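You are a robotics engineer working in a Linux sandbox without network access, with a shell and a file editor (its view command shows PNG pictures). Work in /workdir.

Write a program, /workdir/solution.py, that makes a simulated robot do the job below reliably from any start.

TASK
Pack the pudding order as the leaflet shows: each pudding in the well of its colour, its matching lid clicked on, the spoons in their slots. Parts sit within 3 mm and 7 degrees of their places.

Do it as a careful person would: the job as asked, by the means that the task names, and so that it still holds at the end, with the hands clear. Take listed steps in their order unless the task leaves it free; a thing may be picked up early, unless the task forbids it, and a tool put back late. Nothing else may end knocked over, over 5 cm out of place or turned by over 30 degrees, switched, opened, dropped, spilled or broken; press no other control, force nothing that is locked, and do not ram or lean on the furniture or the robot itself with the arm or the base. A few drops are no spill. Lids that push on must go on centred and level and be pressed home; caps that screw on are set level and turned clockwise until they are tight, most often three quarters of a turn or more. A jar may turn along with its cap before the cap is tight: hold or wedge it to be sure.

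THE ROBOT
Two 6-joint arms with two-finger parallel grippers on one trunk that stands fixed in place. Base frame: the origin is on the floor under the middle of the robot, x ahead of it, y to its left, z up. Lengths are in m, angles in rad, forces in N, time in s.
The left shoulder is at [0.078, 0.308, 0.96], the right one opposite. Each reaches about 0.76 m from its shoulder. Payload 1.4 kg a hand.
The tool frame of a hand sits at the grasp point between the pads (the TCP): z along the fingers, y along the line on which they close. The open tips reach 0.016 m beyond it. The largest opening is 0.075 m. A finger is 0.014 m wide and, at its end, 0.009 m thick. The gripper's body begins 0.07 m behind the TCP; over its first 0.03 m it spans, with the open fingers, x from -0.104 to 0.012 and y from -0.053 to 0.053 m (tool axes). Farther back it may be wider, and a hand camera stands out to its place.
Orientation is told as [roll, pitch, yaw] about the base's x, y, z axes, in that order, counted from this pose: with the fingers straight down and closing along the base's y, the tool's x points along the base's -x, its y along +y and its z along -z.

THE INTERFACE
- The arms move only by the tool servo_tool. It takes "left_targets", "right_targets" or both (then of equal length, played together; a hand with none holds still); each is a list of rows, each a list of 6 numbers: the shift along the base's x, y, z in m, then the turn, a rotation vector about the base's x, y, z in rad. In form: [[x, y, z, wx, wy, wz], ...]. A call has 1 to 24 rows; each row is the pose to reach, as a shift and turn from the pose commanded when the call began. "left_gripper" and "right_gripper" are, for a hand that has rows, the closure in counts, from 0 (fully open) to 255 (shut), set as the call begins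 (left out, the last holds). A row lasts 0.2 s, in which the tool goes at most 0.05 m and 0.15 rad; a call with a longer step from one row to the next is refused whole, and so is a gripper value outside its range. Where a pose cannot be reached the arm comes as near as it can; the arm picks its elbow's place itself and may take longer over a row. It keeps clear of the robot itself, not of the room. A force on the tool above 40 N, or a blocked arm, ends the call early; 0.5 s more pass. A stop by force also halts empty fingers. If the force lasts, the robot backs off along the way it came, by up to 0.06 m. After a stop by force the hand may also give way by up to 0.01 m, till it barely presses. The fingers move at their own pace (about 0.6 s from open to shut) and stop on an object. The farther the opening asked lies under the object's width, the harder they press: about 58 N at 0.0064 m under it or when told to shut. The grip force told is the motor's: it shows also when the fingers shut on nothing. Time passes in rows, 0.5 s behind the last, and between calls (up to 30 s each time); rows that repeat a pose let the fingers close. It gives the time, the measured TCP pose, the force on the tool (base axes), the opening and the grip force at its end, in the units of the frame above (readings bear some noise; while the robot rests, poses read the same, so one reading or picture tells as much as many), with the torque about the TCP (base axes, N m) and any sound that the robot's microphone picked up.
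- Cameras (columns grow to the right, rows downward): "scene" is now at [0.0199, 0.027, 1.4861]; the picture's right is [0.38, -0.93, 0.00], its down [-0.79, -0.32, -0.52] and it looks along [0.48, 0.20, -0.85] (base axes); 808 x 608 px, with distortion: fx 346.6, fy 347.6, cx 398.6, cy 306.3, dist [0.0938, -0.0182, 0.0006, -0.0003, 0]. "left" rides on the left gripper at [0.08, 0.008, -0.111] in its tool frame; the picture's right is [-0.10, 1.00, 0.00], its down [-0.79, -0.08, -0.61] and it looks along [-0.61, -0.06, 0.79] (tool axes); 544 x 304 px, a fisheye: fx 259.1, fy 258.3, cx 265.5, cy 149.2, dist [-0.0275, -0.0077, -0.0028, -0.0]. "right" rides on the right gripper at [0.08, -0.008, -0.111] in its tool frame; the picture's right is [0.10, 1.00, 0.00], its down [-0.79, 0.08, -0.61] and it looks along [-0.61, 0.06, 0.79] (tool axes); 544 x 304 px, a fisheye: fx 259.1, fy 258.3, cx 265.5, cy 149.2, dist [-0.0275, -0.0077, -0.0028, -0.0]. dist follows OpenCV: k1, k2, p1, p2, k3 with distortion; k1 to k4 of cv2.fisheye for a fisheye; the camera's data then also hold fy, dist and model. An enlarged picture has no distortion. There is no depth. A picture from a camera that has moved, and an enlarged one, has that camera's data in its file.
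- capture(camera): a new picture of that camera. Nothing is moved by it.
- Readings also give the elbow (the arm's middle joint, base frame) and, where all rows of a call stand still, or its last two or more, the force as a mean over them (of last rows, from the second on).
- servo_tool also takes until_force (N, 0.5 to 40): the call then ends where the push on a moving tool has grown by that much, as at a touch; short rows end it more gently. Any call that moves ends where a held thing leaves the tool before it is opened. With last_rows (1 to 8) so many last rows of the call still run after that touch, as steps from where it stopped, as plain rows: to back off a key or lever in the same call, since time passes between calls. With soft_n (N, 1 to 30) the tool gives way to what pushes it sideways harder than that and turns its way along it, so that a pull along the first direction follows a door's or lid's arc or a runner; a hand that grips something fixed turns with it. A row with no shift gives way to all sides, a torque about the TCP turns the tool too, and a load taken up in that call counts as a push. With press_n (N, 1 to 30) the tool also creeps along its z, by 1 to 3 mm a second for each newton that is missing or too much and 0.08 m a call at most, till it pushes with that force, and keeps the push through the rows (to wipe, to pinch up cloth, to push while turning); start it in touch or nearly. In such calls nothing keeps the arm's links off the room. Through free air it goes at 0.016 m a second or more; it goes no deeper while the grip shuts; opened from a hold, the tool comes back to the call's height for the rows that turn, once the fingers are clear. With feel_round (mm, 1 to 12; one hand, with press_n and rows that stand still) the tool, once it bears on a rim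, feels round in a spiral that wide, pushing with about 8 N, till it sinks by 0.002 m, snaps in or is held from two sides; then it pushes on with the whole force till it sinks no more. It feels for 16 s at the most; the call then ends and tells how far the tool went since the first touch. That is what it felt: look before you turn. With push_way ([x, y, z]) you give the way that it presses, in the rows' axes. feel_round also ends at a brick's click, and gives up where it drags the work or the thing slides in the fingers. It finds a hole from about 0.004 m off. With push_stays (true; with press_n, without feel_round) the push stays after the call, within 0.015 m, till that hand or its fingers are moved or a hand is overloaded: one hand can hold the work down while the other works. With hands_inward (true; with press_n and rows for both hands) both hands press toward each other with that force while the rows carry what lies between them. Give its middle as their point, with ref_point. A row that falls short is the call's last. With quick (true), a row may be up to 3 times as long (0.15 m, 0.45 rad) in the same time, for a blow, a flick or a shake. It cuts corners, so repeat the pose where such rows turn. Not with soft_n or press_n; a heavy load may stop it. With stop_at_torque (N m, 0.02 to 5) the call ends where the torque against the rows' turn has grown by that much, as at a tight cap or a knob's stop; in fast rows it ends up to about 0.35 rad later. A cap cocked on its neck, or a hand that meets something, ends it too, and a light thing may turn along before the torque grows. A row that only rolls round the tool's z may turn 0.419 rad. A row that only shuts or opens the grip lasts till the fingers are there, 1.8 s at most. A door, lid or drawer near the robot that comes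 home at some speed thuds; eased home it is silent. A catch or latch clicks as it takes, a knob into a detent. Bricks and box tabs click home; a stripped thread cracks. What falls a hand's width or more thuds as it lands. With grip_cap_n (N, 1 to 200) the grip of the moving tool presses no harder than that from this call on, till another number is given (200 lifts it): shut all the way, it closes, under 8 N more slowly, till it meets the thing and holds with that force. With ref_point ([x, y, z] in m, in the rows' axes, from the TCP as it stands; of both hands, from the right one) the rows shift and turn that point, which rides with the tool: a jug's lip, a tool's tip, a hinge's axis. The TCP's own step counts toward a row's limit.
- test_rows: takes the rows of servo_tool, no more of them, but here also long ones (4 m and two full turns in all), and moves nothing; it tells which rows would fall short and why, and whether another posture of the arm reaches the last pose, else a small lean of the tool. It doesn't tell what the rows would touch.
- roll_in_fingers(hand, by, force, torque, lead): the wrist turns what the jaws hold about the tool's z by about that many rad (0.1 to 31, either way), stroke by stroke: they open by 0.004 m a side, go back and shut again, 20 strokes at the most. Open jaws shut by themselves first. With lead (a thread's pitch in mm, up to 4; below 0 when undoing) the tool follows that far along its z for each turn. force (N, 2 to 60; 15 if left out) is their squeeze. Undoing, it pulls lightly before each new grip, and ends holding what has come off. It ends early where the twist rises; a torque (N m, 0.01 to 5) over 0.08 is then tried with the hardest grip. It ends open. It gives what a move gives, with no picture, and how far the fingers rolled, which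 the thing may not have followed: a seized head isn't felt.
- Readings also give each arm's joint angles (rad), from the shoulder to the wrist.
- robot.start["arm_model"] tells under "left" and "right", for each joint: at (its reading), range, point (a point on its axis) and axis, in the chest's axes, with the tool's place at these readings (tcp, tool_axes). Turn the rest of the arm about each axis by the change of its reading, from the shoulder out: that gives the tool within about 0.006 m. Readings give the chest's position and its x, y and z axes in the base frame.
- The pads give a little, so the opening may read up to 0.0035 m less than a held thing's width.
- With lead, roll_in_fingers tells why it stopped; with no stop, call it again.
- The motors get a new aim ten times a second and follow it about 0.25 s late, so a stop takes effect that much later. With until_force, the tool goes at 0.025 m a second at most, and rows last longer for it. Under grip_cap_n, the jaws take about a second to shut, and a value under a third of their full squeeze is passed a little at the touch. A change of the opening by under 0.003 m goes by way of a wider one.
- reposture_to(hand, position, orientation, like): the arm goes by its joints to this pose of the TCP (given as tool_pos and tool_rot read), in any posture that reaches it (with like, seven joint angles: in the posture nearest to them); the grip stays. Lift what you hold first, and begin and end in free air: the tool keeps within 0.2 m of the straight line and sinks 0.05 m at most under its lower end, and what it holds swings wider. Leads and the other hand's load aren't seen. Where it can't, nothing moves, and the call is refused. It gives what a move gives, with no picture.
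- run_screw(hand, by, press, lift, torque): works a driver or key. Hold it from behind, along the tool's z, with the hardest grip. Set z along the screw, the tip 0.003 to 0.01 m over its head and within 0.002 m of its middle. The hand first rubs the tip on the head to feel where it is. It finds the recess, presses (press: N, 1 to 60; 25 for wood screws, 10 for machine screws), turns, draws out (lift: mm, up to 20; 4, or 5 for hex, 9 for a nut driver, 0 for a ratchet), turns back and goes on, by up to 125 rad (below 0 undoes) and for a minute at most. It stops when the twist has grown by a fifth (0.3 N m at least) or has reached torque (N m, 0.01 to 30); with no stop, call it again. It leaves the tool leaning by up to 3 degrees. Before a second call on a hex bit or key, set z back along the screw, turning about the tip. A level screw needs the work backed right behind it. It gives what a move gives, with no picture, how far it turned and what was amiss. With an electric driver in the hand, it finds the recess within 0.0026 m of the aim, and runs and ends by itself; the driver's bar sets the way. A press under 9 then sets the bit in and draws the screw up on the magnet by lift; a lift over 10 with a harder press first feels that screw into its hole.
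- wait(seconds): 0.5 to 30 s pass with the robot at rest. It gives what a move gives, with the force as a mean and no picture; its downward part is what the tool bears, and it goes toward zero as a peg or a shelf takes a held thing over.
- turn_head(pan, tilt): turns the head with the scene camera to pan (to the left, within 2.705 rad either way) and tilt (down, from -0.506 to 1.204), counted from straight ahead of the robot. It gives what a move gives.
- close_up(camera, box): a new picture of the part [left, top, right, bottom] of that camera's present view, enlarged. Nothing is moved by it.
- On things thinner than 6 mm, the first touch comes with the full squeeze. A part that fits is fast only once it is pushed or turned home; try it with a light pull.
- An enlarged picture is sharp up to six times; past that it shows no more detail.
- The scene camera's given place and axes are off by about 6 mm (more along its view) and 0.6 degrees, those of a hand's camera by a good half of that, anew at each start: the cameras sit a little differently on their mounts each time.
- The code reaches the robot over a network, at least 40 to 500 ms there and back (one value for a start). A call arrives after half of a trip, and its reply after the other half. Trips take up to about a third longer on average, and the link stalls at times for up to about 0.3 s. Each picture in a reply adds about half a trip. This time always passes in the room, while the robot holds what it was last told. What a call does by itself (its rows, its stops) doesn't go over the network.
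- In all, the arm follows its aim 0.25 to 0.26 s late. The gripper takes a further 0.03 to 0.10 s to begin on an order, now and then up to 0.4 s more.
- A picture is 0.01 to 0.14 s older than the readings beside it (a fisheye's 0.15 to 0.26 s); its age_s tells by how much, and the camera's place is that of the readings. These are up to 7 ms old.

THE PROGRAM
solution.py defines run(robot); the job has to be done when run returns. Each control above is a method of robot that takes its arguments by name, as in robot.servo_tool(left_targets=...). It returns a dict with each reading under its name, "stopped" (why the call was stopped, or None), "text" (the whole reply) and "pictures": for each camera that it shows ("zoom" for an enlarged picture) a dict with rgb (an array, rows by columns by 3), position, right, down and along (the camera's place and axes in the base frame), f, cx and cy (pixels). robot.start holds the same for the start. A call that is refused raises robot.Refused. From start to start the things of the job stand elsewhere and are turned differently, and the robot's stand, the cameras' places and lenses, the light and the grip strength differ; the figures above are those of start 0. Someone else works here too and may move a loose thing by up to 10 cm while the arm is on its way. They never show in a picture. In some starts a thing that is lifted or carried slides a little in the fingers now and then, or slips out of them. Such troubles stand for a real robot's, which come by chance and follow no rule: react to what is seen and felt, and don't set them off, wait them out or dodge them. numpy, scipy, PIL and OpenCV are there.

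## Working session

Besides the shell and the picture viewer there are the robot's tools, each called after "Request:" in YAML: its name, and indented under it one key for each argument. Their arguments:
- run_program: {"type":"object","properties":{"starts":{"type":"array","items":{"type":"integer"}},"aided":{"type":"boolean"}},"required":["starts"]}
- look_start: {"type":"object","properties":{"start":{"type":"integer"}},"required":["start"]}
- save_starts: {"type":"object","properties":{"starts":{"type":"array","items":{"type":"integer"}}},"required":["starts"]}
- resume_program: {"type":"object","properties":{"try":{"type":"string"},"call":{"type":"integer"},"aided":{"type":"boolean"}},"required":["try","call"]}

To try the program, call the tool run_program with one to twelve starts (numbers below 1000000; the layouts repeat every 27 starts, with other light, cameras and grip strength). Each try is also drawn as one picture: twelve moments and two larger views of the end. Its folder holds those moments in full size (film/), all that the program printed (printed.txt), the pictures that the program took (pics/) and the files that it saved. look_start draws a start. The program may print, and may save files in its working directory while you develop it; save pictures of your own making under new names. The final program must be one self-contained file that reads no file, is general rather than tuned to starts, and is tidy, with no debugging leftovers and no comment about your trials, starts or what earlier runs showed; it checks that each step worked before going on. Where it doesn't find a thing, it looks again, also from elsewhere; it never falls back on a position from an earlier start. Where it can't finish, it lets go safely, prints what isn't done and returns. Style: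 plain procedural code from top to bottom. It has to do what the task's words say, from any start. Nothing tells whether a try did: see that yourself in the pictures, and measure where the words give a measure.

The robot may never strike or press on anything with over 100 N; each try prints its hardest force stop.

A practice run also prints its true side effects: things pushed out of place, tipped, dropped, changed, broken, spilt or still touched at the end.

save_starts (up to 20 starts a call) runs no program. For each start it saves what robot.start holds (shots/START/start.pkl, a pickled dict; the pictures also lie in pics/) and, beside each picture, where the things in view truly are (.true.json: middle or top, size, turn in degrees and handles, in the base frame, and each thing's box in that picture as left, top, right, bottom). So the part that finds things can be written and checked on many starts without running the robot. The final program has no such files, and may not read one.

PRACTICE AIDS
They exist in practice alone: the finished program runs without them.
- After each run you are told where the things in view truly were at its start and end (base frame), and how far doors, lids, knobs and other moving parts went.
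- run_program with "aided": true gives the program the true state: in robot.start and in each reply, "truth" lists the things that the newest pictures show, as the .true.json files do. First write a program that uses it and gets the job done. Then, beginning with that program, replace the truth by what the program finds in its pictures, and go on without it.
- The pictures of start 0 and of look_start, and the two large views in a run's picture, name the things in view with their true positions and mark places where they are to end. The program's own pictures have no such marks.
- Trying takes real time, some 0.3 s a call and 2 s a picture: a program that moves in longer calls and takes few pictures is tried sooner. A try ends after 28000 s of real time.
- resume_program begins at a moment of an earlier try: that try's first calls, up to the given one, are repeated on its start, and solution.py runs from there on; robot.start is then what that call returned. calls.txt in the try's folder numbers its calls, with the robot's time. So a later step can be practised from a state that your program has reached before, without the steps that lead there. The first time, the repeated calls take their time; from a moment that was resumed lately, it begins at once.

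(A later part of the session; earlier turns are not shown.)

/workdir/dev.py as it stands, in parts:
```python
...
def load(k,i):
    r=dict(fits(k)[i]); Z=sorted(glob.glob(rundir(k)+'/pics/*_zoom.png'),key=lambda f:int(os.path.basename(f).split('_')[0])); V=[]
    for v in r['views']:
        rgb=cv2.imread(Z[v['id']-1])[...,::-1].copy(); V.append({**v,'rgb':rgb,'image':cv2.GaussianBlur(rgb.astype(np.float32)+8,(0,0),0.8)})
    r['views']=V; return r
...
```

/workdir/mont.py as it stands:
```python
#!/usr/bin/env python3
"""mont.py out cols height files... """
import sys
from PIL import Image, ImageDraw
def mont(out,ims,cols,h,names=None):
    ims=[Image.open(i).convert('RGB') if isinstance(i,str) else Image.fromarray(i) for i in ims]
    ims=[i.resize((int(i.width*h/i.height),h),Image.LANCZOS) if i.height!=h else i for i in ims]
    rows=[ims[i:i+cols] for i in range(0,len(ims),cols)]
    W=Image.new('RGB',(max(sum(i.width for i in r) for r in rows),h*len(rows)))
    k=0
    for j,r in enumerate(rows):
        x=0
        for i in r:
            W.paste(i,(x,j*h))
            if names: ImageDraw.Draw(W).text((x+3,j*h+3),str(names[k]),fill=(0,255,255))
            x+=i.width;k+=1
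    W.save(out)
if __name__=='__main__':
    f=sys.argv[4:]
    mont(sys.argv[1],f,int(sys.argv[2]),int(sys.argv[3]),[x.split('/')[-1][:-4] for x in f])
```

```bash
cd /workdir; cat src/50_plan.py src/60_move.py src/70_job.py
```

```text
# ---------------------------------------------------------------- reach and clearance

def strain(world, arm, tools):
    """0 for poses well within the arm's range, rising to 1 at its limits and above 1 beyond them."""
    posture = arm_posture(arm, reading_for(world, arm, tools))
    slack = np.minimum(posture["joints"] - JOINT_LOW, JOINT_HIGH - posture["joints"]).min(1)
    return np.maximum(0, np.maximum(1 - posture["spare"] / 0.015, 1 - slack / 0.2))


def hand_spheres(opening):
    """The hand as spheres in the tool frame: x, y, z, radius, and 1 for those that may skim the board."""
    plate = [(-0.005, 0.016), (-0.013, 0.008), (-0.021, 0), (-0.029, -0.008), (-0.037, -0.016), (-0.045, -0.025),
             (-0.056, -0.033), (-0.067, -0.04), (-0.085, -0.046), (-0.104, -0.052), (-0.008, -0.002),
             (-0.014, -0.017), (-0.027, -0.032)] + [(0.006, z) for z in (0.016, 0.004, -0.01, -0.025, -0.04, -0.056)]
    spheres = [(x, side * (opening / 2 + thickness), z, 0, z > -0.012)
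               for x, z in plate for side in (1, -1) for thickness in (0, max(0.009, 0.007 - 0.36 * z))]
    spheres += [(x, y, -0.076, 0.015, 0) for x in (-0.09, -0.06, -0.03, -0.003) for y in (-0.04, 0, 0.04)]
    spheres += [(-0.044, 0, z, radius, 0) for z, radius in ((-0.115, 0.034), (-0.16, 0.036), (-0.21, 0.05))]
    spheres += [(x, 0, -0.111, 0.012, 0) for x in (0.025, 0.05)] + [(0.078, y, -0.111, 0.016, 0) for y in (0.008, -0.008)]
    return np.array(spheres)


def part_spheres(kind, grip):
    if kind == "spoon":
        spheres = [(0, 0, z, 0.005, 0) for z in np.arange(0.005, 0.07, 0.012)] + [(0, 0, 0.081, 0.012, 0)]
    else:
        rings = [(0.016, 0.007), (0.019, 0.03), (0.021, 0.054)] if kind == "cup" else [(0.024, 0.007)]
        spheres = [(x, y, z, 0.007, 0) for radius, z in rings for x, y in outline(radius, count=12)]
    spheres = np.array(spheres)
    return np.c_[placed(grip, spheres[:, :3]), spheres[:, 3:]]


def clearance(poses, tools, spheres, without=()):
    """For each tool pose, the least gap between these spheres and the room, counted up to 0.05."""
    points = tools[:, None, :3, 3] + spheres[:, :3] @ tools[:, :3, :3].transpose(0, 2, 1)
    depth, _, height = np.moveaxis(seen_from(poses[PLATE], points), -1, 0)
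    gaps = np.minimum(np.where((spheres[:, 4] > 0) & (height > 0), 0.05, height), LEAFLET_X + 0.3 * height - depth)
    for name in named(poses, "deck", *CARRIER, "stand", *PARTS):
        near = length(points - middle(poses, name)) < {"deck": np.inf, "plate": 0.2}.get(name[0], 0.11)
        if name not in without and near.any():
            gaps[near] = np.minimum(gaps[near], distance_to(name[0], seen_from(poses[name], points[near])))
    return np.minimum((gaps - spheres[:, 3]).min(1), 0.05)


# ---------------------------------------------------------------- grasps
# A site is a pose for a part and what holds it there. A station is how one arm, with one grasp, works at a site.

@functools.cache
def grasps(kind):
    """Ways to hold a part: the tool's pose in the part's frame, the width held, and a cost."""
    choices = []

    def add(point, yaw, degrees, width, cost):
        choices.append({"tool": pose_of(point, tool_axes(yaw, np.radians(degrees))), "width": width, "cost": cost})

    if kind == "cup":
        for degrees in (-30, -15, 0, 12, 22, 32, 42, 50, 58, 65):
            add([0, 0, 0.048 + 0.004 * (degrees > 45)], 0, degrees, 0.053, (abs(degrees - 15) / 30) ** 2)
        for short, degrees in itertools.product((0.007, 0.013, 0.018), (60, 64, 68)):
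            add([-short, 0, 0.056], 0, degrees, 0.053, 3 + 400 * short)
    if kind == "lid":
        for degrees in (-25, -18, -10, 0, 10, 18, 25, 32, 40, 50):
            corner = tool_axes(0, np.radians(degrees)) @ [0.006 if degrees >= 0 else -0.005, 0, 0.016]
            ahead = np.copysign(0.0055 * (1 - abs(degrees) / 50), degrees)
            add(np.array([-ahead, 0, 0.003]) - corner, 0, degrees, 0.06, (abs(degrees - 10) / 25) ** 2)
    if kind == "spoon":
        for degrees in (-20, -10, 0, 10, 20, 30, 40, 50, 58, 65, 72):
            point = np.array([0, 0, 0.079]) - tool_axes(np.pi / 2, np.radians(degrees)) @ [-0.001, 0, 0.007]
            add(point, np.pi / 2, degrees, 0.003, (abs(degrees - 10) / 35) ** 2)
        for degrees in (30, 45, 60, 68, 75):
            add([0, 0, 0.079], 0, degrees, 0.022, 8 + (degrees / 50) ** 2)
    return choices


def opening_for(grasp, margin):
    return min(FULL_OPENING, grasp["width"] + 2 * margin)


def depth_in(holder):
    """How far a part must rise to come free of its holder."""
    return {"stand": 0.028, "slot": 0.028, "well": 0.024, "cup": 0.011}[holder[0]] if holder else 0.0


def stations(world, poses, name, site, margin):
    """The best station at a site for each arm and grasp, among the turns that the part's symmetry allows."""
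    kind, found = name[0], []
    without = [name, site["holder"], ("well", name[1]) if site["holder"] else None]
    for arm in ARMS:
        if kind == "spoon":
            spins = [0, np.pi]
        else:
            outward = (site["pose"][:3, 3] - ARM_BASE[arm]) @ site["pose"][:3, :3]
            spins = np.arctan2(outward[1], outward[0]) + np.radians(np.arange(-180, 180, 15))
        frames = np.array([site["pose"] @ spin(angle) for angle in spins])
        for grasp in grasps(kind):
            spheres = hand_spheres(opening_for(grasp, margin))

            def rate(tools, shifts):
                tried = np.concatenate([shifted(tools, shift) for shift in shifts])
                load = strain(world, arm, tried).reshape(len(shifts), -1).max(0)
                gap = np.zeros(len(tools))
                if (load < 1).any():
                    gaps = clearance(poses, tried[np.tile(load < 1, len(shifts))], spheres, without)
                    gap[load < 1] = gaps.reshape(len(shifts), -1).min(0)
                return np.where(gap > 0.001, 5 * load ** 3 + 8 * np.maximum(0, 1 - gap / 0.016) ** 2, np.inf)

            tools = frames @ grasp["tool"]
            joints = arm_posture(arm, tools)["joints"]
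            costs = rate(tools, [0 * UP, (depth_in(site["holder"]) + 0.012) * UP])
            costs += 0.15 * joints[:, 5] ** 2 + 0.5 * joints[:, 4] ** 2
            best = {"cost": np.inf}
            for number in np.argsort(costs)[:4]:
                if costs[number] < best["cost"]:
                    back = -tools[number, :3, 2]
                    ways = np.array([UP, unit(UP + back), back])
                    extra = 0.5 * rate(tools[[number] * 3], [0.02 * ways, 0.045 * ways]) + (0, 0.05, 0.1)
                    if costs[number] + extra.min() < best["cost"]:
                        best = {"cost": costs[number] + extra.min(), "arm": arm, "grasp": grasp, "site": site,
                                "turn": spin(spins[number]), "way": ways[extra.argmin()]}
            found.append(best)
    return found


def best_transfer(name, picks, puts):
    """The cheapest arm and grasp that serve at both sites."""
    costs = [pick["cost"] + put["cost"] + grasp["cost"] for pick, put, grasp in zip(picks, puts, grasps(name[0]) * 2)]
    number = int(np.argmin(costs))
    return {"cost": costs[number], "name": name, "pick": picks[number], "put": puts[number]}


def site_in(poses, holder):
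    height = {"stand": 0.0, "slot": FLOOR, "well": FLOOR, "cup": LID_SEAT}[holder[0]]
    return {"pose": poses[holder] @ pose_of(UP * height), "holder": holder}


def site_of(world, name):
    return {"pose": world["poses"][name], "holder": world["holder"][name]}


def plan_spoon(world, spoons, slots):
    """The first transfer of the cheapest order in which these spoons can go into these slots."""
    def scene(waiting, filled):
        poses = {name: pose for name, pose in world["poses"].items() if name not in spoons or name in waiting}
        return {**poses, **{("spoon", slot): site_in(poses, slot)["pose"] for slot in filled}}

    @functools.cache
    def picks(spoon, waiting):
        return stations(world, scene(waiting, ()), spoon, site_of(world, spoon), 0.011)

    @functools.cache
    def puts(slot, filled):
        return stations(world, scene((), filled), ("spoon", None), site_in(world["poses"], slot), 0.006)

    @functools.cache
    def cheapest(waiting, free):
        options = [(0.0, None)] * (not waiting or not free)
        for spoon, slot in itertools.product(waiting, free):
            beside = tuple(other for other in waiting if length(middle(world["poses"], other) - middle(world["poses"], spoon)) < 0.2)
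            first = best_transfer(spoon, picks(spoon, beside), puts(slot, tuple(other for other in slots if other not in free)))
            rest = cheapest(tuple(other for other in waiting if other != spoon), tuple(other for other in free if other != slot))
            options.append((min(first["cost"], 100 + len(waiting)) + rest[0], first))
        return min(options, key=lambda option: option[0])

    return cheapest(tuple(spoons), tuple(slots))[1]


def plan_transfer(world, name, holder):
    poses = world["poses"]
    return best_transfer(name, stations(world, poses, name, site_of(world, name), 0.011),
                         stations(world, poses, name, site_in(poses, holder), 0.006))


# ---------------------------------------------------------------- moving

class Setback(Exception):
    """A step did not work out; the job goes on from a fresh look."""


def servo(robot, world, arm, rows, opening=None, **options):
    if opening is not None:
        options[arm + "_gripper"] = int(round(255 * (1 - opening / FULL_OPENING)))
    reply = robot.servo_tool(**{arm + "_targets": np.asarray(rows).tolist()}, **options)
    take_readings(world, reply)
    return reply


def between(arm, start, end, shares):
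    """Tool poses on a straight line. The yaw goes round the way that the wrist allows, and apart from the tilt."""
    def yaw(tool):
        outward = tool[:3, 3] - ARM_BASE[arm]
        azimuth = np.arctan2(outward[1], outward[0])
        return azimuth + wrapped(heading(tool) - azimuth)

    shares, swing = np.asarray(shares)[:, None], yaw(end) - yaw(start)
    twist = twist_between(start, nudged(end, np.r_[0, 0, 0, -swing * UP]))
    tools = nudged(np.tile(start, (len(shares), 1, 1)), shares * twist)
    return nudged(tools, shares * np.r_[0, 0, 0, swing * UP])


def glide(robot, world, arm, goal, opening=None, speed=0.2):
    """Go straight to a pose, starting and ending softly."""
    start = world["poses"]["hand", arm]
    dense = between(arm, start, goal, np.linspace(0, 1, 9))
    steps = np.array([twist_between(*pair) for pair in zip(dense, dense[1:])])
    count = int(np.ceil(max(length(steps[:, :3]).sum() / (0.2 * speed), length(steps[:, 3:]).sum() / 0.12) * 1.25))
    ramp = np.minimum(np.arange(1, count + 2), np.arange(count + 1, 0, -1)).clip(max=max(1, count / 5))
    tools = between(arm, start, goal, np.cumsum(ramp) / ramp.sum())
    for first in range(0, len(tools), 22):
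        readings = reading_for(world, arm, np.r_[start[None], tools[first:first + 22]])
        reply = servo(robot, world, arm, [twist_between(readings[0], row) for row in readings[1:]], opening)
        if reply["stopped"]:
            raise Setback(f"the {arm} arm was stopped: {reply['stopped']}")
        start, opening = tools[first:first + 22][-1], None


def route(world, arm, goal, opening):
    """Corners of a way to a pose: up, across as low as is safe, and down."""
    poses, hand = world["poses"], world[arm]
    start, spheres = poses["hand", arm], hand_spheres(opening)
    if hand["holds"]:
        spheres = np.vstack([spheres, part_spheres(hand["holds"][0], hand["grip"])])
    options = []
    for lift in np.arange(0, 0.2, 0.015):
        level = max(start[2, 3], goal[2, 3]) + lift
        for slant in (False, True):
            corners = [shifted(tool, UP * (lift if slant else level - tool[2, 3])) for tool in (start, goal)]
            across = between(arm, *corners, np.linspace(0, 1, 25))
            upright = np.r_[between(arm, start, corners[0], (0.5,)), between(arm, corners[1], goal, (0.5,))]
            gap = clearance(poses, across, spheres, [hand["holds"]]).min() if PLATE in poses else 0.05
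            tight = clearance(poses, upright, spheres, [hand["holds"]]).min() if PLATE in poses else 0.05
            cost = (lift + 0.01 * (not slant) + 20 * max(0, 0.024 - gap) + 20 * max(0, 0.004 - tight)
                    + 0.1 * max(0, strain(world, arm, across).max() - 0.8))
            options.append((cost, corners))
    return min(options, key=lambda option: option[0])[1] + [goal]


def travel(robot, world, arm, goal, opening=None):
    widest = max(world[arm]["opening"], opening or 0)
    for number, corner in enumerate(route(world, arm, goal, widest)):
        off = twist_between(world["poses"]["hand", arm], corner)
        if number == 1 or length(off[:3]) > 0.008:
            glide(robot, world, arm, corner, opening if number == 1 else None)


def park(robot, world, arm):
    """Fold the arm away to its side, out of the other's way and of the scene camera's sight."""
    azimuth = np.radians(75) * np.sign(ARM_BASE[arm][1])
    spot = pose_of(ARM_BASE[arm] + turn(UP * azimuth) @ [0.18, 0, 0.05], tool_axes(azimuth, 0))
    if length(world["poses"]["hand", arm][:3, 3] - spot[:3, 3]) > 0.05:
        travel(robot, world, arm, spot)


def home_in(robot, world, arm, goal, within, point=(0, 0, 0), rounds=6):
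    """Correct the soft arm until a point of the tool frame is that near its place for the goal pose."""
    for number in range(rounds + 1):
        tool = world["poses"]["hand", arm]
        off, twist = placed(goal, point) - placed(tool, point), twist_between(tool, goal)
        if number == rounds or (length(off * (1, 1, 0.6)) < within and length(twist[3:]) < 0.02):
            return off
        twist[3:] *= 0.5
        twist[:3] = 0.7 * off - np.cross(twist[3:], tool[:3, :3] @ point)
        twist /= max(1, length(twist[:3]) / 0.01, length(twist[3:]) / 0.1)
        reply = servo(robot, world, arm, [twist, twist])
        if reply["stopped"]:
            raise Setback(f"the {arm} arm was stopped: {reply['stopped']}")


# ---------------------------------------------------------------- picking and placing

def corners_of(pose, kind):
    half = 0.012 if kind == "spoon" else 0.03
    return placed(pose, [(x, y, z) for x in (-half, half) for y in (-half, half) for z in (0, HEIGHT[kind])])


def pick(robot, world, name, station):
    arm, grasp, hand = station["arm"], station["grasp"], world[station["arm"]]
    planned = world["poses"][name]

    def tool(distance):
        return shifted(world["poses"][name] @ station["turn"] @ grasp["tool"], station["way"] * distance)

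    park(robot, world, ARMS[arm == "left"])
    if not hand["calibrated"]:
        travel(robot, world, arm, shifted(tool(0.045), UP * 0.04), FULL_OPENING)
        calibrate_mount(robot, world, arm)
        look(robot, world, arm, corners_of(planned, name[0]), name)
    travel(robot, world, arm, tool(0.045), opening_for(grasp, 0.011))
    for _ in range(3):
        if name not in look(robot, world, arm, corners_of(world["poses"][name], name[0]), name):
            raise Setback("it is not where it was seen")
        if length(world["poses"][name][:3, 3] - planned[:3, 3]) > 0.012:
            raise Setback("it has been moved")
        off = twist_between(world["poses"]["hand", arm], tool(0.045))
        if length(off[:3]) < 0.008 and length(off[3:]) < 0.03:
            break
        glide(robot, world, arm, tool(0.045))
    glide(robot, world, arm, tool(0.005), speed=0.08)
    if length(home_in(robot, world, arm, tool(0), 0.0013)) > 0.005:
        raise Setback("the fingers do not get to it")
    grip = inverse(world["poses"]["hand", arm]) @ world["poses"][name]
    servo(robot, world, arm, [np.zeros(6)], 0.0)
    if abs(hand["opening"] - grasp["width"]) > 0.006:
        raise Setback("the fingers did not close on it")
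    grip[1, 3] -= placed(grip @ station["turn"], grasp["tool"][:3, 3])[1]
    rise = depth_in(world["holder"][name]) + 0.02
    hand.update(holds=name, grip=grip @ station["turn"])
    world["holder"][name] = ("hand", arm)
    glide(robot, world, arm, shifted(world["poses"]["hand", arm], UP * rise), speed=0.08)


def put(robot, world, name, station):
    arm, hand, holder = station["arm"], world[station["arm"]], station["site"]["holder"]
    mouth = depth_in(holder)

    def seat():
        return (site_in(world["poses"], holder) if holder else station["site"])["pose"] @ station["turn"]

    def tool(height):
        return shifted(seat(), UP * height) @ inverse(hand["grip"])

    travel(robot, world, arm, tool(mouth + 0.022))
    for height in (0.008, 0.003, 0.003, 0.003):
        points = np.vstack([corners_of(world["poses"][name], name[0]), ball(seat()[:3, 3] + UP * mouth, 0.04)])
        seen = look(robot, world, arm, points, holder, with_scene=name[0] == "spoon")
        if name not in seen:
            raise Setback("it is not seen in the hand")
        off = twist_between(world["poses"][name], shifted(seat(), UP * (mouth + 0.004)))
        if length(off[:2]) < 0.001 and abs(off[2]) < 0.006 and length(off[3:5]) < 0.03:
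            break
        glide(robot, world, arm, tool(mouth + height + 0.002), speed=0.06)
        home_in(robot, world, arm, tool(mouth + height), 0.0006, hand["grip"][:3, 3])
    for height in np.r_[np.arange(mouth - 0.003, 0, -0.008), 0, 0]:
        off = twist_between(world["poses"][name], shifted(seat(), UP * height))
        servo(robot, world, arm, np.outer((0.5, 1), np.r_[off[:3] * (0.5, 0.5, 1), 0, 0, 0]))
    pushed = 0
    for _ in range(12 if name[0] == "lid" else 2):
        reply = servo(robot, world, arm, [[0, 0, -0.003, 0, 0, 0], [0, 0, -0.006, 0, 0, 0]])
        pushed += 0.006
        if "click" in reply["text"]:
            break
    look(robot, world, arm, corners_of(world["poses"][name], name[0]))
    servo(robot, world, arm, np.outer((0.25, 0.5, 0.75, 1), [0, 0, pushed - 0.005, 0, 0, 0]))
    hand["holds"], world["holder"][name] = None, holder
    world["poses"][name] = seat()
    servo(robot, world, arm, [np.zeros(6)], opening_for(station["grasp"], 0.006))
    glide(robot, world, arm, shifted(world["poses"]["hand", arm], station["way"] * 0.045), speed=0.1)
    look(robot, world, arm, corners_of(seat(), name[0]), name)


def run(robot):
    world = new_world(robot.start)
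    for arm in ARMS:
        park(robot, world, arm)
    find_carrier(robot, world)
    for number in range(4):
        world["poses"]["spoon", number], world["holder"]["spoon", number] = world["poses"]["stand", number], ("stand", number)
    survey(robot, world)
    for step in range(4):
        spoons = [name for name in named(world["poses"], "spoon") if world["holder"][name][0] != "slot"]
        slots = [name for name in named(world["poses"], "slot") if name not in world["holder"].values()]
        plan = plan_spoon(world, spoons, slots)
        pick(robot, world, plan["name"], plan["pick"])
        put(robot, world, plan["name"], plan["put"])
    for kind, holder in (("cup", "well"), ("lid", "cup")):
        for flavour in WELLS:
            survey(robot, world)
            plan = plan_transfer(world, (kind, flavour), (holder, flavour))
            pick(robot, world, plan["name"], plan["pick"])
            put(robot, world, plan["name"], plan["put"])
    for arm in ARMS:
        park(robot, world, arm)
    survey(robot, world)
```

```bash
cd /workdir; cat build.sh dbg.py exp.py dev.py show.py; ls runs
```

```text
#!/bin/bash
# build.sh [final]
if [ "$1" = final ]; then cat src/*.py > solution.py; else cat src/*.py dbg.py $1 > solution.py; fi
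python3 -m py_compile solution.py && wc -l solution.py


# ================= DEV ONLY =================
import pickle, time, traceback, copy
LOG=open('say.txt','w'); FITS=[]; ST={'t':0,'pic':0,'world':None,'calls':0,'real':time.time()}
def say(*a): print(f"[{ST['calls']} {ST['t']:.0f}]",*a,file=LOG,flush=True)
def mm(v): return np.round(np.asarray(v)*1000,1).tolist()
def dg(v): return np.round(np.degrees(v),1).tolist()
def nm(n): return f"{n[0]}:{n[1]}" if n else None
class Spy:
    def __init__(s,r): s.r=r; s.start=r.start; s.Refused=r.Refused
    def __getattr__(s,k):
        def call(**kw):
            ST['calls']+=1
            rep=getattr(s.r,k)(**kw)
            ST['t']=rep.get('time',ST['t'])
            if k=='close_up': ST['pic']+=1
            if 'truth' in rep and k=='close_up': ST['truth']=rep['truth']
            if k=='servo_tool':
                a='left' if 'left_targets' in kw else 'right'; rows=np.array(kw[a+'_targets']); h=ST['world'][a]
                got=twist_between(h['reading'],read_pose(rep,a))
                ex={x:y for x,y in rep.items() if x not in s.start and 'mean' not in x and 'allow' not in x and x not in('truth',)}
                say('  servo',a[0],len(rows),'cmd',mm(rows[-1,:3]),dg(rows[-1,3:]),'miss',mm(got[:3]-rows[-1,:3]),dg(got[3:]-rows[-1,3:]),'F',rep[a+'_wrist_force'],'w',mm(rep[a+'_gripper_width']),rep[a+'_finger_force'],{x:y for x,y in kw.items() if 'targets' not in x} or '',rep['stopped'] or '',ex or '')
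            return rep
        return call
def wrap(name):
    def deco(f):
        old=globals()[name]; globals()[name]=lambda *a,**k: f(old,*a,**k)
    return deco
@wrap('new_world')
def _(old,*a): ST['world']=old(*a); return ST['world']
@wrap('close_up')
def _(old,*a): v=old(*a); v['id']=ST['pic']; return v
@wrap('fit')
def _(old,poses,views,names,movers,sweeps=()):
    sv=lambda v:{k:x for k,x in v.items() if k!='image'}
    rec=dict(call=ST['calls'],poses=dict(poses),views=[sv(v) for v in views],names=list(names),movers=copy.deepcopy(movers),sweeps=[(v['id'],list(g),s) for v,g,s in sweeps])
    out=old(poses,views,names,movers,sweeps); rec.update(out=out[0],support=out[1],truth=ST.get('truth'),reading={a:ST['world'][a]['reading'] for a in ARMS}); FITS.append(rec); ST['fit']=rec; ST['movers']=movers
    return out
def sup(rec,least=15): return ' '.join(f"{c[0]}/{n[0][:2]}{str(n[1])[:3]}={v[1]/v[0]:.2f}" for (c,n),v in rec['support'].items() if v[0]>least and (n[0] in PARTS or n[0]=='finger'))
@wrap('look')
def _(old,robot,world,arm,points,target=None,**k):
    held=world[arm]['holds']; g=world[arm]['grip']; out=old(robot,world,arm,points,target,**k); r=ST['fit']; H=('hand',arm)
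    d=twist_between(r['poses'][H],r['out'][H]); b=twist_between(world[arm]['reading'],world['poses'][H]); s=''
    if target in r['poses']: e=twist_between(r['poses'][target],r['out'][target]); s+=f" target {mm(e[:3])} {dg(e[3:])}"
    if held: e=twist_between(g,inverse(r['out'][H])@r['out'][held]); s+=f" inhand {mm(e[:3])} {dg(e[3:])}"
    fx=named(r['names'],*CARRIER,'stand')
    say('LOOK',f'fit{len(FITS)-1}',arm[0],nm(target),'ok' if out else 'FAIL','hand',mm(d[:3]),dg(d[3:]),'bias',mm(b[:3]),dg(b[3:]),s,'fix',[float(round(backing(r['support'],v['camera'][1],fx),2)) for v in r['views']],sup(r))
    return out
@wrap('calibrate_mount')
def _(old,robot,world,arm): old(robot,world,arm); say('MOUNT',f'fit{len(FITS)-1}',arm,world[arm]['calibrated'],mm(world[arm]['mount'][:3,3]-world[arm]['given mount'][:3,3]),sup(ST['fit']))
@wrap('survey')
def _(old,robot,world):
    n=len(FITS); out=old(robot,world); r=FITS[n]; P=world['poses']
    say('SURVEY',f'fit{n}','fits',len(FITS)-n,'carrier',round(backing(r['support'],'scene',named(P,'well','slot')),2),sup(r),'unconfirmed',[nm(x) for x in named(P,*PARTS) if x not in out],'new',{nm(x):mm(P[x][:2,3]) for x in out if x not in r['poses'] or length(P[x][:3,3]-r['poses'][x][:3,3])>0.005})
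    return out
def st(s): return (s['arm'][0],round(np.degrees(np.arccos(-s['grasp']['tool'][2,2]))),s['grasp']['width'],'spin',dg(heading(s['site']['pose']@s['turn']@s['grasp']['tool'])),'cost',round(s['cost'],1),nm(s['site']['holder']))
@wrap('pick')
def _(old,robot,world,name,s): say('PICK',nm(name),*st(s),mm(world['poses'][name][:3,3]),'real',round(time.time()-ST['real'])); return old(robot,world,name,s)
@wrap('put')
def _(old,robot,world,name,s): say('PUT',nm(name),*st(s)); return old(robot,world,name,s)
@wrap('home_in')
def _(old,*a,**k): c=ST['calls']; o=old(*a,**k); say(' homed',mm(o),'in',ST['calls']-c); return o
def guarded(old,robot):
    try: old(Spy(robot))
    except Exception: say(traceback.format_exc()); print(traceback.format_exc()[-200:])
    finally:
        say('END real',round(time.time()-ST['real']),'cpu',round(time.process_time())); pickle.dump(FITS,open('fits.pkl','wb')); pickle.dump(ST['world'],open('world.pkl','wb'))
wrap('run')(guarded)
def put_exp(robot, world, name, station):
    arm, hand, holder = station["arm"], world[station["arm"]], station["site"]["holder"]
    mouth = depth_in(holder)
    def seat(): return site_in(world["poses"], holder)["pose"] @ station["turn"]
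    def tool(height): return shifted(seat(), UP * height) @ inverse(hand["grip"])
    def lk():
        points = np.vstack([corners_of(world["poses"][name], name[0]), ball(seat()[:3, 3] + UP * mouth, 0.04)])
        look(robot, world, arm, points, holder)
        o=twist_between(seat(),world['poses'][name]); T=[t for t in ST.get('truth',[]) if 'pudding' in t['name'] and length(np.array(t['centre'][:2])-seat()[:2,3])<0.02]
        say('   rel',mm(o[:3]),dg(o[3:]),[(t['name'],t['centre'],t['tilt']) for t in T])
    say('PUT',nm(name),*st(station))
    travel(robot, world, arm, tool(mouth + 0.022))
    lk()
    glide(robot, world, arm, tool(mouth + 0.008), speed=0.06)
    if name[0]=='lid':
        home_in(robot, world, arm, tool(mouth + 0.005), 0.0012, hand["grip"][:3, 3],3)
    lk()
    off = twist_between(world["poses"][name], shifted(seat(), UP * (mouth-0.008)))
    servo(robot, world, arm, np.outer((0.33,0.66,1), np.r_[off[:3]*(0.7,0.7,1), 0, 0, 0]))
    lk()
    pushed=0
    if name[0]=='cup':
        servo(robot, world, arm, [[0,0,-z,0,0,0] for z in (0.008,0.016,0.024,0.024,0.016)])
    else:
        for i in range(8):
            reply = servo(robot, world, arm, [[0, 0, -0.004, 0, 0, 0], [0, 0, -0.008, 0, 0, 0]]); pushed+=0.008
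            if "click" in reply["text"]: say(reply['text'][:600]); break
        lk()
        servo(robot, world, arm, np.outer((0.25, 0.5, 0.75, 1), [0, 0, pushed, 0, 0, 0]))
    hand["holds"], world["holder"][name] = None, holder
    world["poses"][name] = seat()
    servo(robot, world, arm, [np.zeros(6)], opening_for(station["grasp"], 0.006))
    glide(robot, world, arm, shifted(world["poses"]["hand", arm], station["way"] * 0.045), speed=0.1)
    look(robot, world, arm, corners_of(seat(), name[0]), name)
    say('TRUTH',[(t['name'],t['centre'],t['tilt']) for t in ST.get('truth',[]) if 'pudding' in t['name'] and length(np.array(t['centre'][:2])-seat()[:2,3])<0.02])
def exp(robot):
    world = new_world(robot.start)
    for arm in ARMS: park(robot, world, arm)
    find_carrier(robot, world)
    for number in range(4):
        world["poses"]["spoon", number], world["holder"]["spoon", number] = world["poses"]["stand", number], ("stand", number)
    survey(robot, world)
    for flavour in ('mango','berry'):
        for kind, holder in (("cup", "well"), ("lid", "cup")):
            plan = plan_transfer(world, (kind, flavour), (holder, flavour))
            pick(robot, world, plan["name"], plan["pick"])
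            put_exp(robot, world, plan["name"], plan["put"])
    survey(robot, world)
run=lambda robot: guarded(exp,robot)
"""offline helpers"""
import glob, pickle, json, sys, time
import numpy as np, cv2
from mont import mont
exec(compile(''.join(open(f).read() for f in sorted(glob.glob('src/*.py'))),'all','exec'))
def as_view(p,cam):
    return {"camera":("camera",cam),"given":camera_pose(p),"f":p["f"],"centre":np.array([p["cx"],p["cy"]]),"image":cv2.GaussianBlur(p["rgb"].astype(np.float32)+8,(0,0),0.8),"rgb":p["rgb"]}
def undist(p,cam,f,size,aim=(0,0)):
    c=np.array(size)/2-f*np.array(aim); x,y=np.meshgrid((np.arange(size[0])-c[0])/f,(np.arange(size[1])-c[1])/f); r=np.hypot(x,y)+1e-9
    b=np.arctan(r) if p['model']=='fisheye' else r; b=b*(1+p['dist'][0]*b*b+p['dist'][1]*b**4)
    im=cv2.remap(p['rgb'],(p['cx']+p['f']*x/r*b).astype('f4'),(p['cy']+p['fy']*y/r*b).astype('f4'),cv2.INTER_CUBIC)
    return as_view({**p,'rgb':im,'f':f,'cx':c[0],'cy':c[1]},cam)
def overlay(poses,view,names,k=2):
    im=cv2.resize(view['rgb'] if 'rgb' in view else np.clip(view['image']-8,0,255).astype('u1'),None,fx=k,fy=k,interpolation=cv2.INTER_CUBIC)
    for n in names:
        e=visible_edges(poses,view,n)
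        if not len(e): continue
        px,_=edges_in_picture(poses,view,n,e); m=nearest_edges(poses,view,n,e,3); good={tuple(q) for q,o in zip(m['points'],m['offsets']) if abs(o)<1.3}
        for u,q in zip(px,e[:,0]): cv2.circle(im,tuple(np.round((u+.5)*k-.5).astype(int).tolist()),1,(0,255,255) if tuple(q) in good else (255,0,0),-1)
    return im
def read_pose(r,a): return pose_of(r[a+'_tool_pos'],Rotation.from_euler('xyz',r[a+'_tool_rot']).as_matrix()@POINTING_DOWN)
import os
def rundir(k):
    k=str(k)
    if k.startswith('runs'): return k
    q=k.split('.'); return sorted(glob.glob(f'runs/{int(q[0]):03d}_'+(f'start{q[1]}' if len(q)>1 else '*')))[0]
_c={}
def fits(k):
    if k not in _c: _c[k]=pickle.load(open(rundir(k)+'/fits.pkl','rb'))
    return _c[k]
def load(k,i):
    r=dict(fits(k)[i]); Z=sorted(glob.glob(rundir(k)+'/pics/*_zoom.png'),key=lambda f:int(os.path.basename(f).split('_')[0])); V=[]
    for v in r['views']:
        rgb=cv2.imread(Z[v['id']-1])[...,::-1].copy(); V.append({**v,'rgb':rgb,'image':cv2.GaussianBlur(rgb.astype(np.float32)+8,(0,0),0.8)})
    r['views']=V; return r
import copy
def refit(r):
    by={v['id']:v for v in r['views']}
    return fit(r['poses'],r['views'],r['names'],copy.deepcopy(r['movers']),[(by[i],g,s) for i,g,s in r['sweeps']])
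def crop(im,P,v,c,rad,k=2):
    u=project(P,v,np.array([c]))[0]*k; s=int(k*v['f']*rad/seen_from(P[v['camera']],np.array(c))[2])
    return cv2.getRectSubPix(im,(2*s,2*s),(float(u[0]),float(u[1])))
"""show.py run fit[:kind:label]... [raw] [re] [h=..] [c=..] [r=..]"""
from dev import *
a=sys.argv[2:]; o={x.split('=')[0]:float(x.split('=')[1]) for x in a if '=' in x}; ims=[];nms=[]
for x in a:
    if not x[0].isdigit(): continue
    q=x.split(':'); r=load(sys.argv[1],int(q[0])); P=refit(r)[0] if 're' in a else r['out']
    for v in r['views']:
        L=[overlay(P,v,r['names'])]
        if 'raw' in a: L.append(overlay(P,v,[]))
        if 'only' in a: L=[overlay(P,v,[])]
        for im in L:
            if len(q)>1: im=crop(im,P,v,middle(P,(q[1],int(q[2]) if q[2].isdigit() else q[2])),o.get('r',0.06))
            ims.append(im); nms.append(x)
mont('tmp/a.png',ims,int(o.get('c',3)),int(o.get('h',500)),nms)
003_start2
004_start2
005_start2
006_start0
007_start14
008_start0
009_start0
009_start7
```

```bash
cd /workdir; export OMP_NUM_THREADS=1 OPENBLAS_NUM_THREADS=1; grep -E "LOOK|SURVEY|MOUNT" runs/008_start0/say.txt | cut -c1-60 | awk '{print $3,$4,$5,$6,$7}' | tr '\n' ';'; echo; for r in 009_start0 009_start7; do grep -E "LOOK|SURVEY|MOUNT" runs/$r/say.txt | awk '{print $3,$4,$5,$6,$7}' | tr '\n' ';'; echo; done; cat shots/0/pics/*scene.true.json | python3 -c "
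import json,sys
d=json.load(sys.stdin)
for t in (d if isinstance(d,list) else d['things']): print(t)"
```

```text
SURVEY fit2 fits 39 carrier;MOUNT fit41 left True [1.5,;LOOK fit42 l spoon:1 ok;LOOK fit43 l spoon:1 ok;LOOK fit44 l slot:0 ok;LOOK fit45 l slot:0 ok;LOOK fit46 l slot:0 ok;LOOK fit47 l slot:0 ok;LOOK fit48 l None ok;LOOK fit49 l spoon:1 ok;LOOK fit50 l spoon:0 ok;LOOK fit51 l slot:1 ok;LOOK fit52 l slot:1 ok;LOOK fit53 l slot:1 ok;LOOK fit54 l slot:1 ok;LOOK fit55 l None ok;LOOK fit56 l spoon:0 ok;LOOK fit57 l spoon:2 ok;LOOK fit58 l spoon:2 ok;LOOK fit59 l slot:2 ok;LOOK fit60 l slot:2 ok;LOOK fit61 l slot:2 ok;LOOK fit62 l None ok;LOOK fit63 l spoon:2 ok;LOOK fit64 l spoon:3 ok;LOOK fit65 l slot:3 ok;LOOK fit66 l slot:3 ok;
SURVEY fit2 fits 39 carrier;MOUNT fit41 left True [1.8,;LOOK fit42 l cup:mango ok;LOOK fit43 l cup:mango ok;LOOK fit44 l well:mango ok;LOOK fit45 l well:mango ok;LOOK fit46 l well:mango ok;LOOK fit47 l cup:mango ok;MOUNT fit48 right True [-3.4,;LOOK fit49 r lid:mango ok;LOOK fit50 r lid:mango ok;LOOK fit51 r cup:mango ok;LOOK fit52 r cup:mango ok;LOOK fit53 r cup:mango ok;LOOK fit54 r cup:mango FAIL;LOOK fit55 r lid:mango ok;LOOK fit56 l cup:berry ok;LOOK fit57 l cup:berry FAIL;
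SURVEY fit2 fits 34 carrier;MOUNT fit36 left True [2.9,;LOOK fit37 l cup:mango ok;LOOK fit38 l cup:mango ok;
{'name': 'matcha pudding', 'centre': [0.218, 0.398, 0.778], 'size': [0.054, 0.054, 0.06], 'yaw': -42.0, 'tilt': 0, 'foot_top_z': [0.748, 0.808], 'box': [259, 332, 291, 363]}
{'name': 'mango pudding', 'centre': [0.431, 0.541, 0.778], 'size': [0.054, 0.054, 0.06], 'yaw': 179.0, 'tilt': 0, 'foot_top_z': [0.748, 0.808], 'box': [260, 247, 287, 273]}
{'name': 'berry pudding', 'centre': [0.248, 0.527, 0.778], 'size': [0.054, 0.054, 0.06], 'yaw': -15.0, 'tilt': 0, 'foot_top_z': [0.748, 0.808], 'box': [216, 302, 250, 333]}
{'name': 'cocoa pudding', 'centre': [0.523, 0.513, 0.778], 'size': [0.054, 0.054, 0.06], 'yaw': -4.0, 'tilt': 0, 'foot_top_z': [0.748, 0.808], 'box': [289, 222, 313, 252]}
{'name': 'birch spoon', 'centre': [0.46, 0.45, 0.795], 'size': [0.022, 0.003, 0.095], 'yaw': -90.0, 'tilt': 0, 'foot_top_z': [0.748, 0.843], 'box': [303, 244, 313, 264]}
{'name': 'birch spoon', 'centre': [0.46, 0.39, 0.795], 'size': [0.022, 0.003, 0.095], 'yaw': -90.0, 'tilt': 0, 'foot_top_z': [0.748, 0.843], 'box': [325, 252, 334, 271]}
{'name': 'birch spoon', 'centre': [0.46, 0.03, 0.795], 'size': [0.022, 0.003, 0.095], 'yaw': -90.0, 'tilt': 0, 'foot_top_z': [0.748, 0.843], 'box': [466, 300, 478, 318]}
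{'name': 'birch spoon', 'centre': [0.46, -0.03, 0.795], 'size': [0.022, 0.003, 0.095], 'yaw': -90.0, 'tilt': 0, 'foot_top_z': [0.748, 0.843], 'box': [492, 309, 505, 326]}
{'name': 'green pudding lid', 'centre': [0.539, 0.149, 0.755], 'size': [0.06, 0.06, 0.014], 'yaw': -115.0, 'tilt': 0, 'foot_top_z': [0.748, 0.762], 'box': [419, 270, 443, 292]}
{'name': 'yellow pudding lid', 'centre': [0.533, -0.044, 0.755], 'size': [0.06, 0.06, 0.014], 'yaw': -77.0, 'tilt': 0, 'foot_top_z': [0.748, 0.762], 'box': [492, 295, 518, 319]}
{'name': 'pink pudding lid', 'centre': [0.373, 0.061, 0.755], 'size': [0.06, 0.06, 0.014], 'yaw': -130.0, 'tilt': 0, 'foot_top_z': [0.748, 0.762], 'box': [430, 334, 456, 360]}
{'name': 'brown pudding lid', 'centre': [0.33, -0.045, 0.755], 'size': [0.06, 0.06, 0.014], 'yaw': -92.0, 'tilt': 0, 'foot_top_z': [0.748, 0.762], 'box': [469, 367, 498, 396]}
{'name': 'pulp carrier', 'centre': [0.33, 0.21, 0.764], 'size': [0.18, 0.205, 0.032], 'yaw': -90.0, 'tilt': 0, 'foot_top_z': [0.748, 0.78], 'box': [322, 294, 426, 395]}
{'name': 'pudding board', 'centre': [0.385, 0.21, 0.758], 'size': [0.76, 0.42, 0.036], 'yaw': -90.0, 'tilt': 0, 'foot_top_z': [0.74, 0.776], 'box': [217, 219, 564, 478]}
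```

View /workdir/start0/pics/000_scene.png

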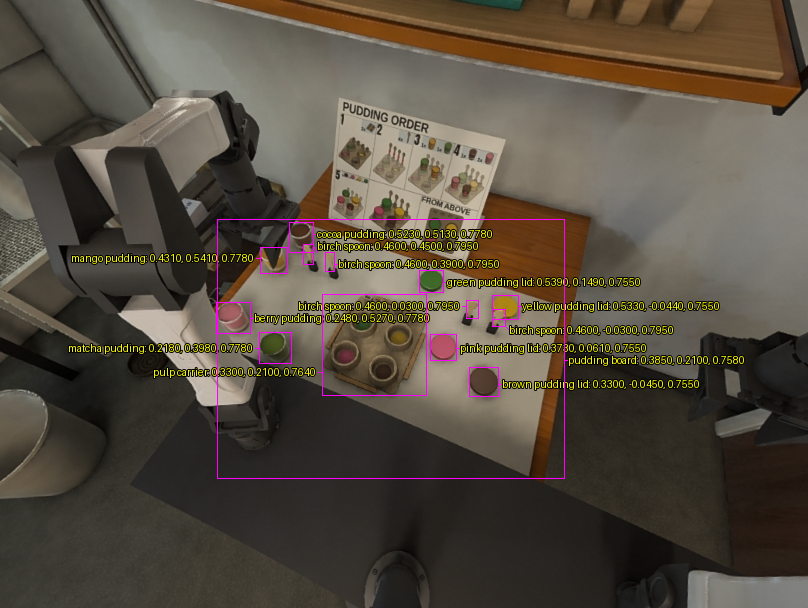

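```bash
cd /workdir; export OMP_NUM_THREADS=1 OPENBLAS_NUM_THREADS=1; python3 show.py 9.0 43:cup:mango 45:cup:mango 47:cup:mango 57:cup:berry 53:cup:mango 55:cup:mango only r=0.05 c=3 h=520
```

```text
(no output)
```

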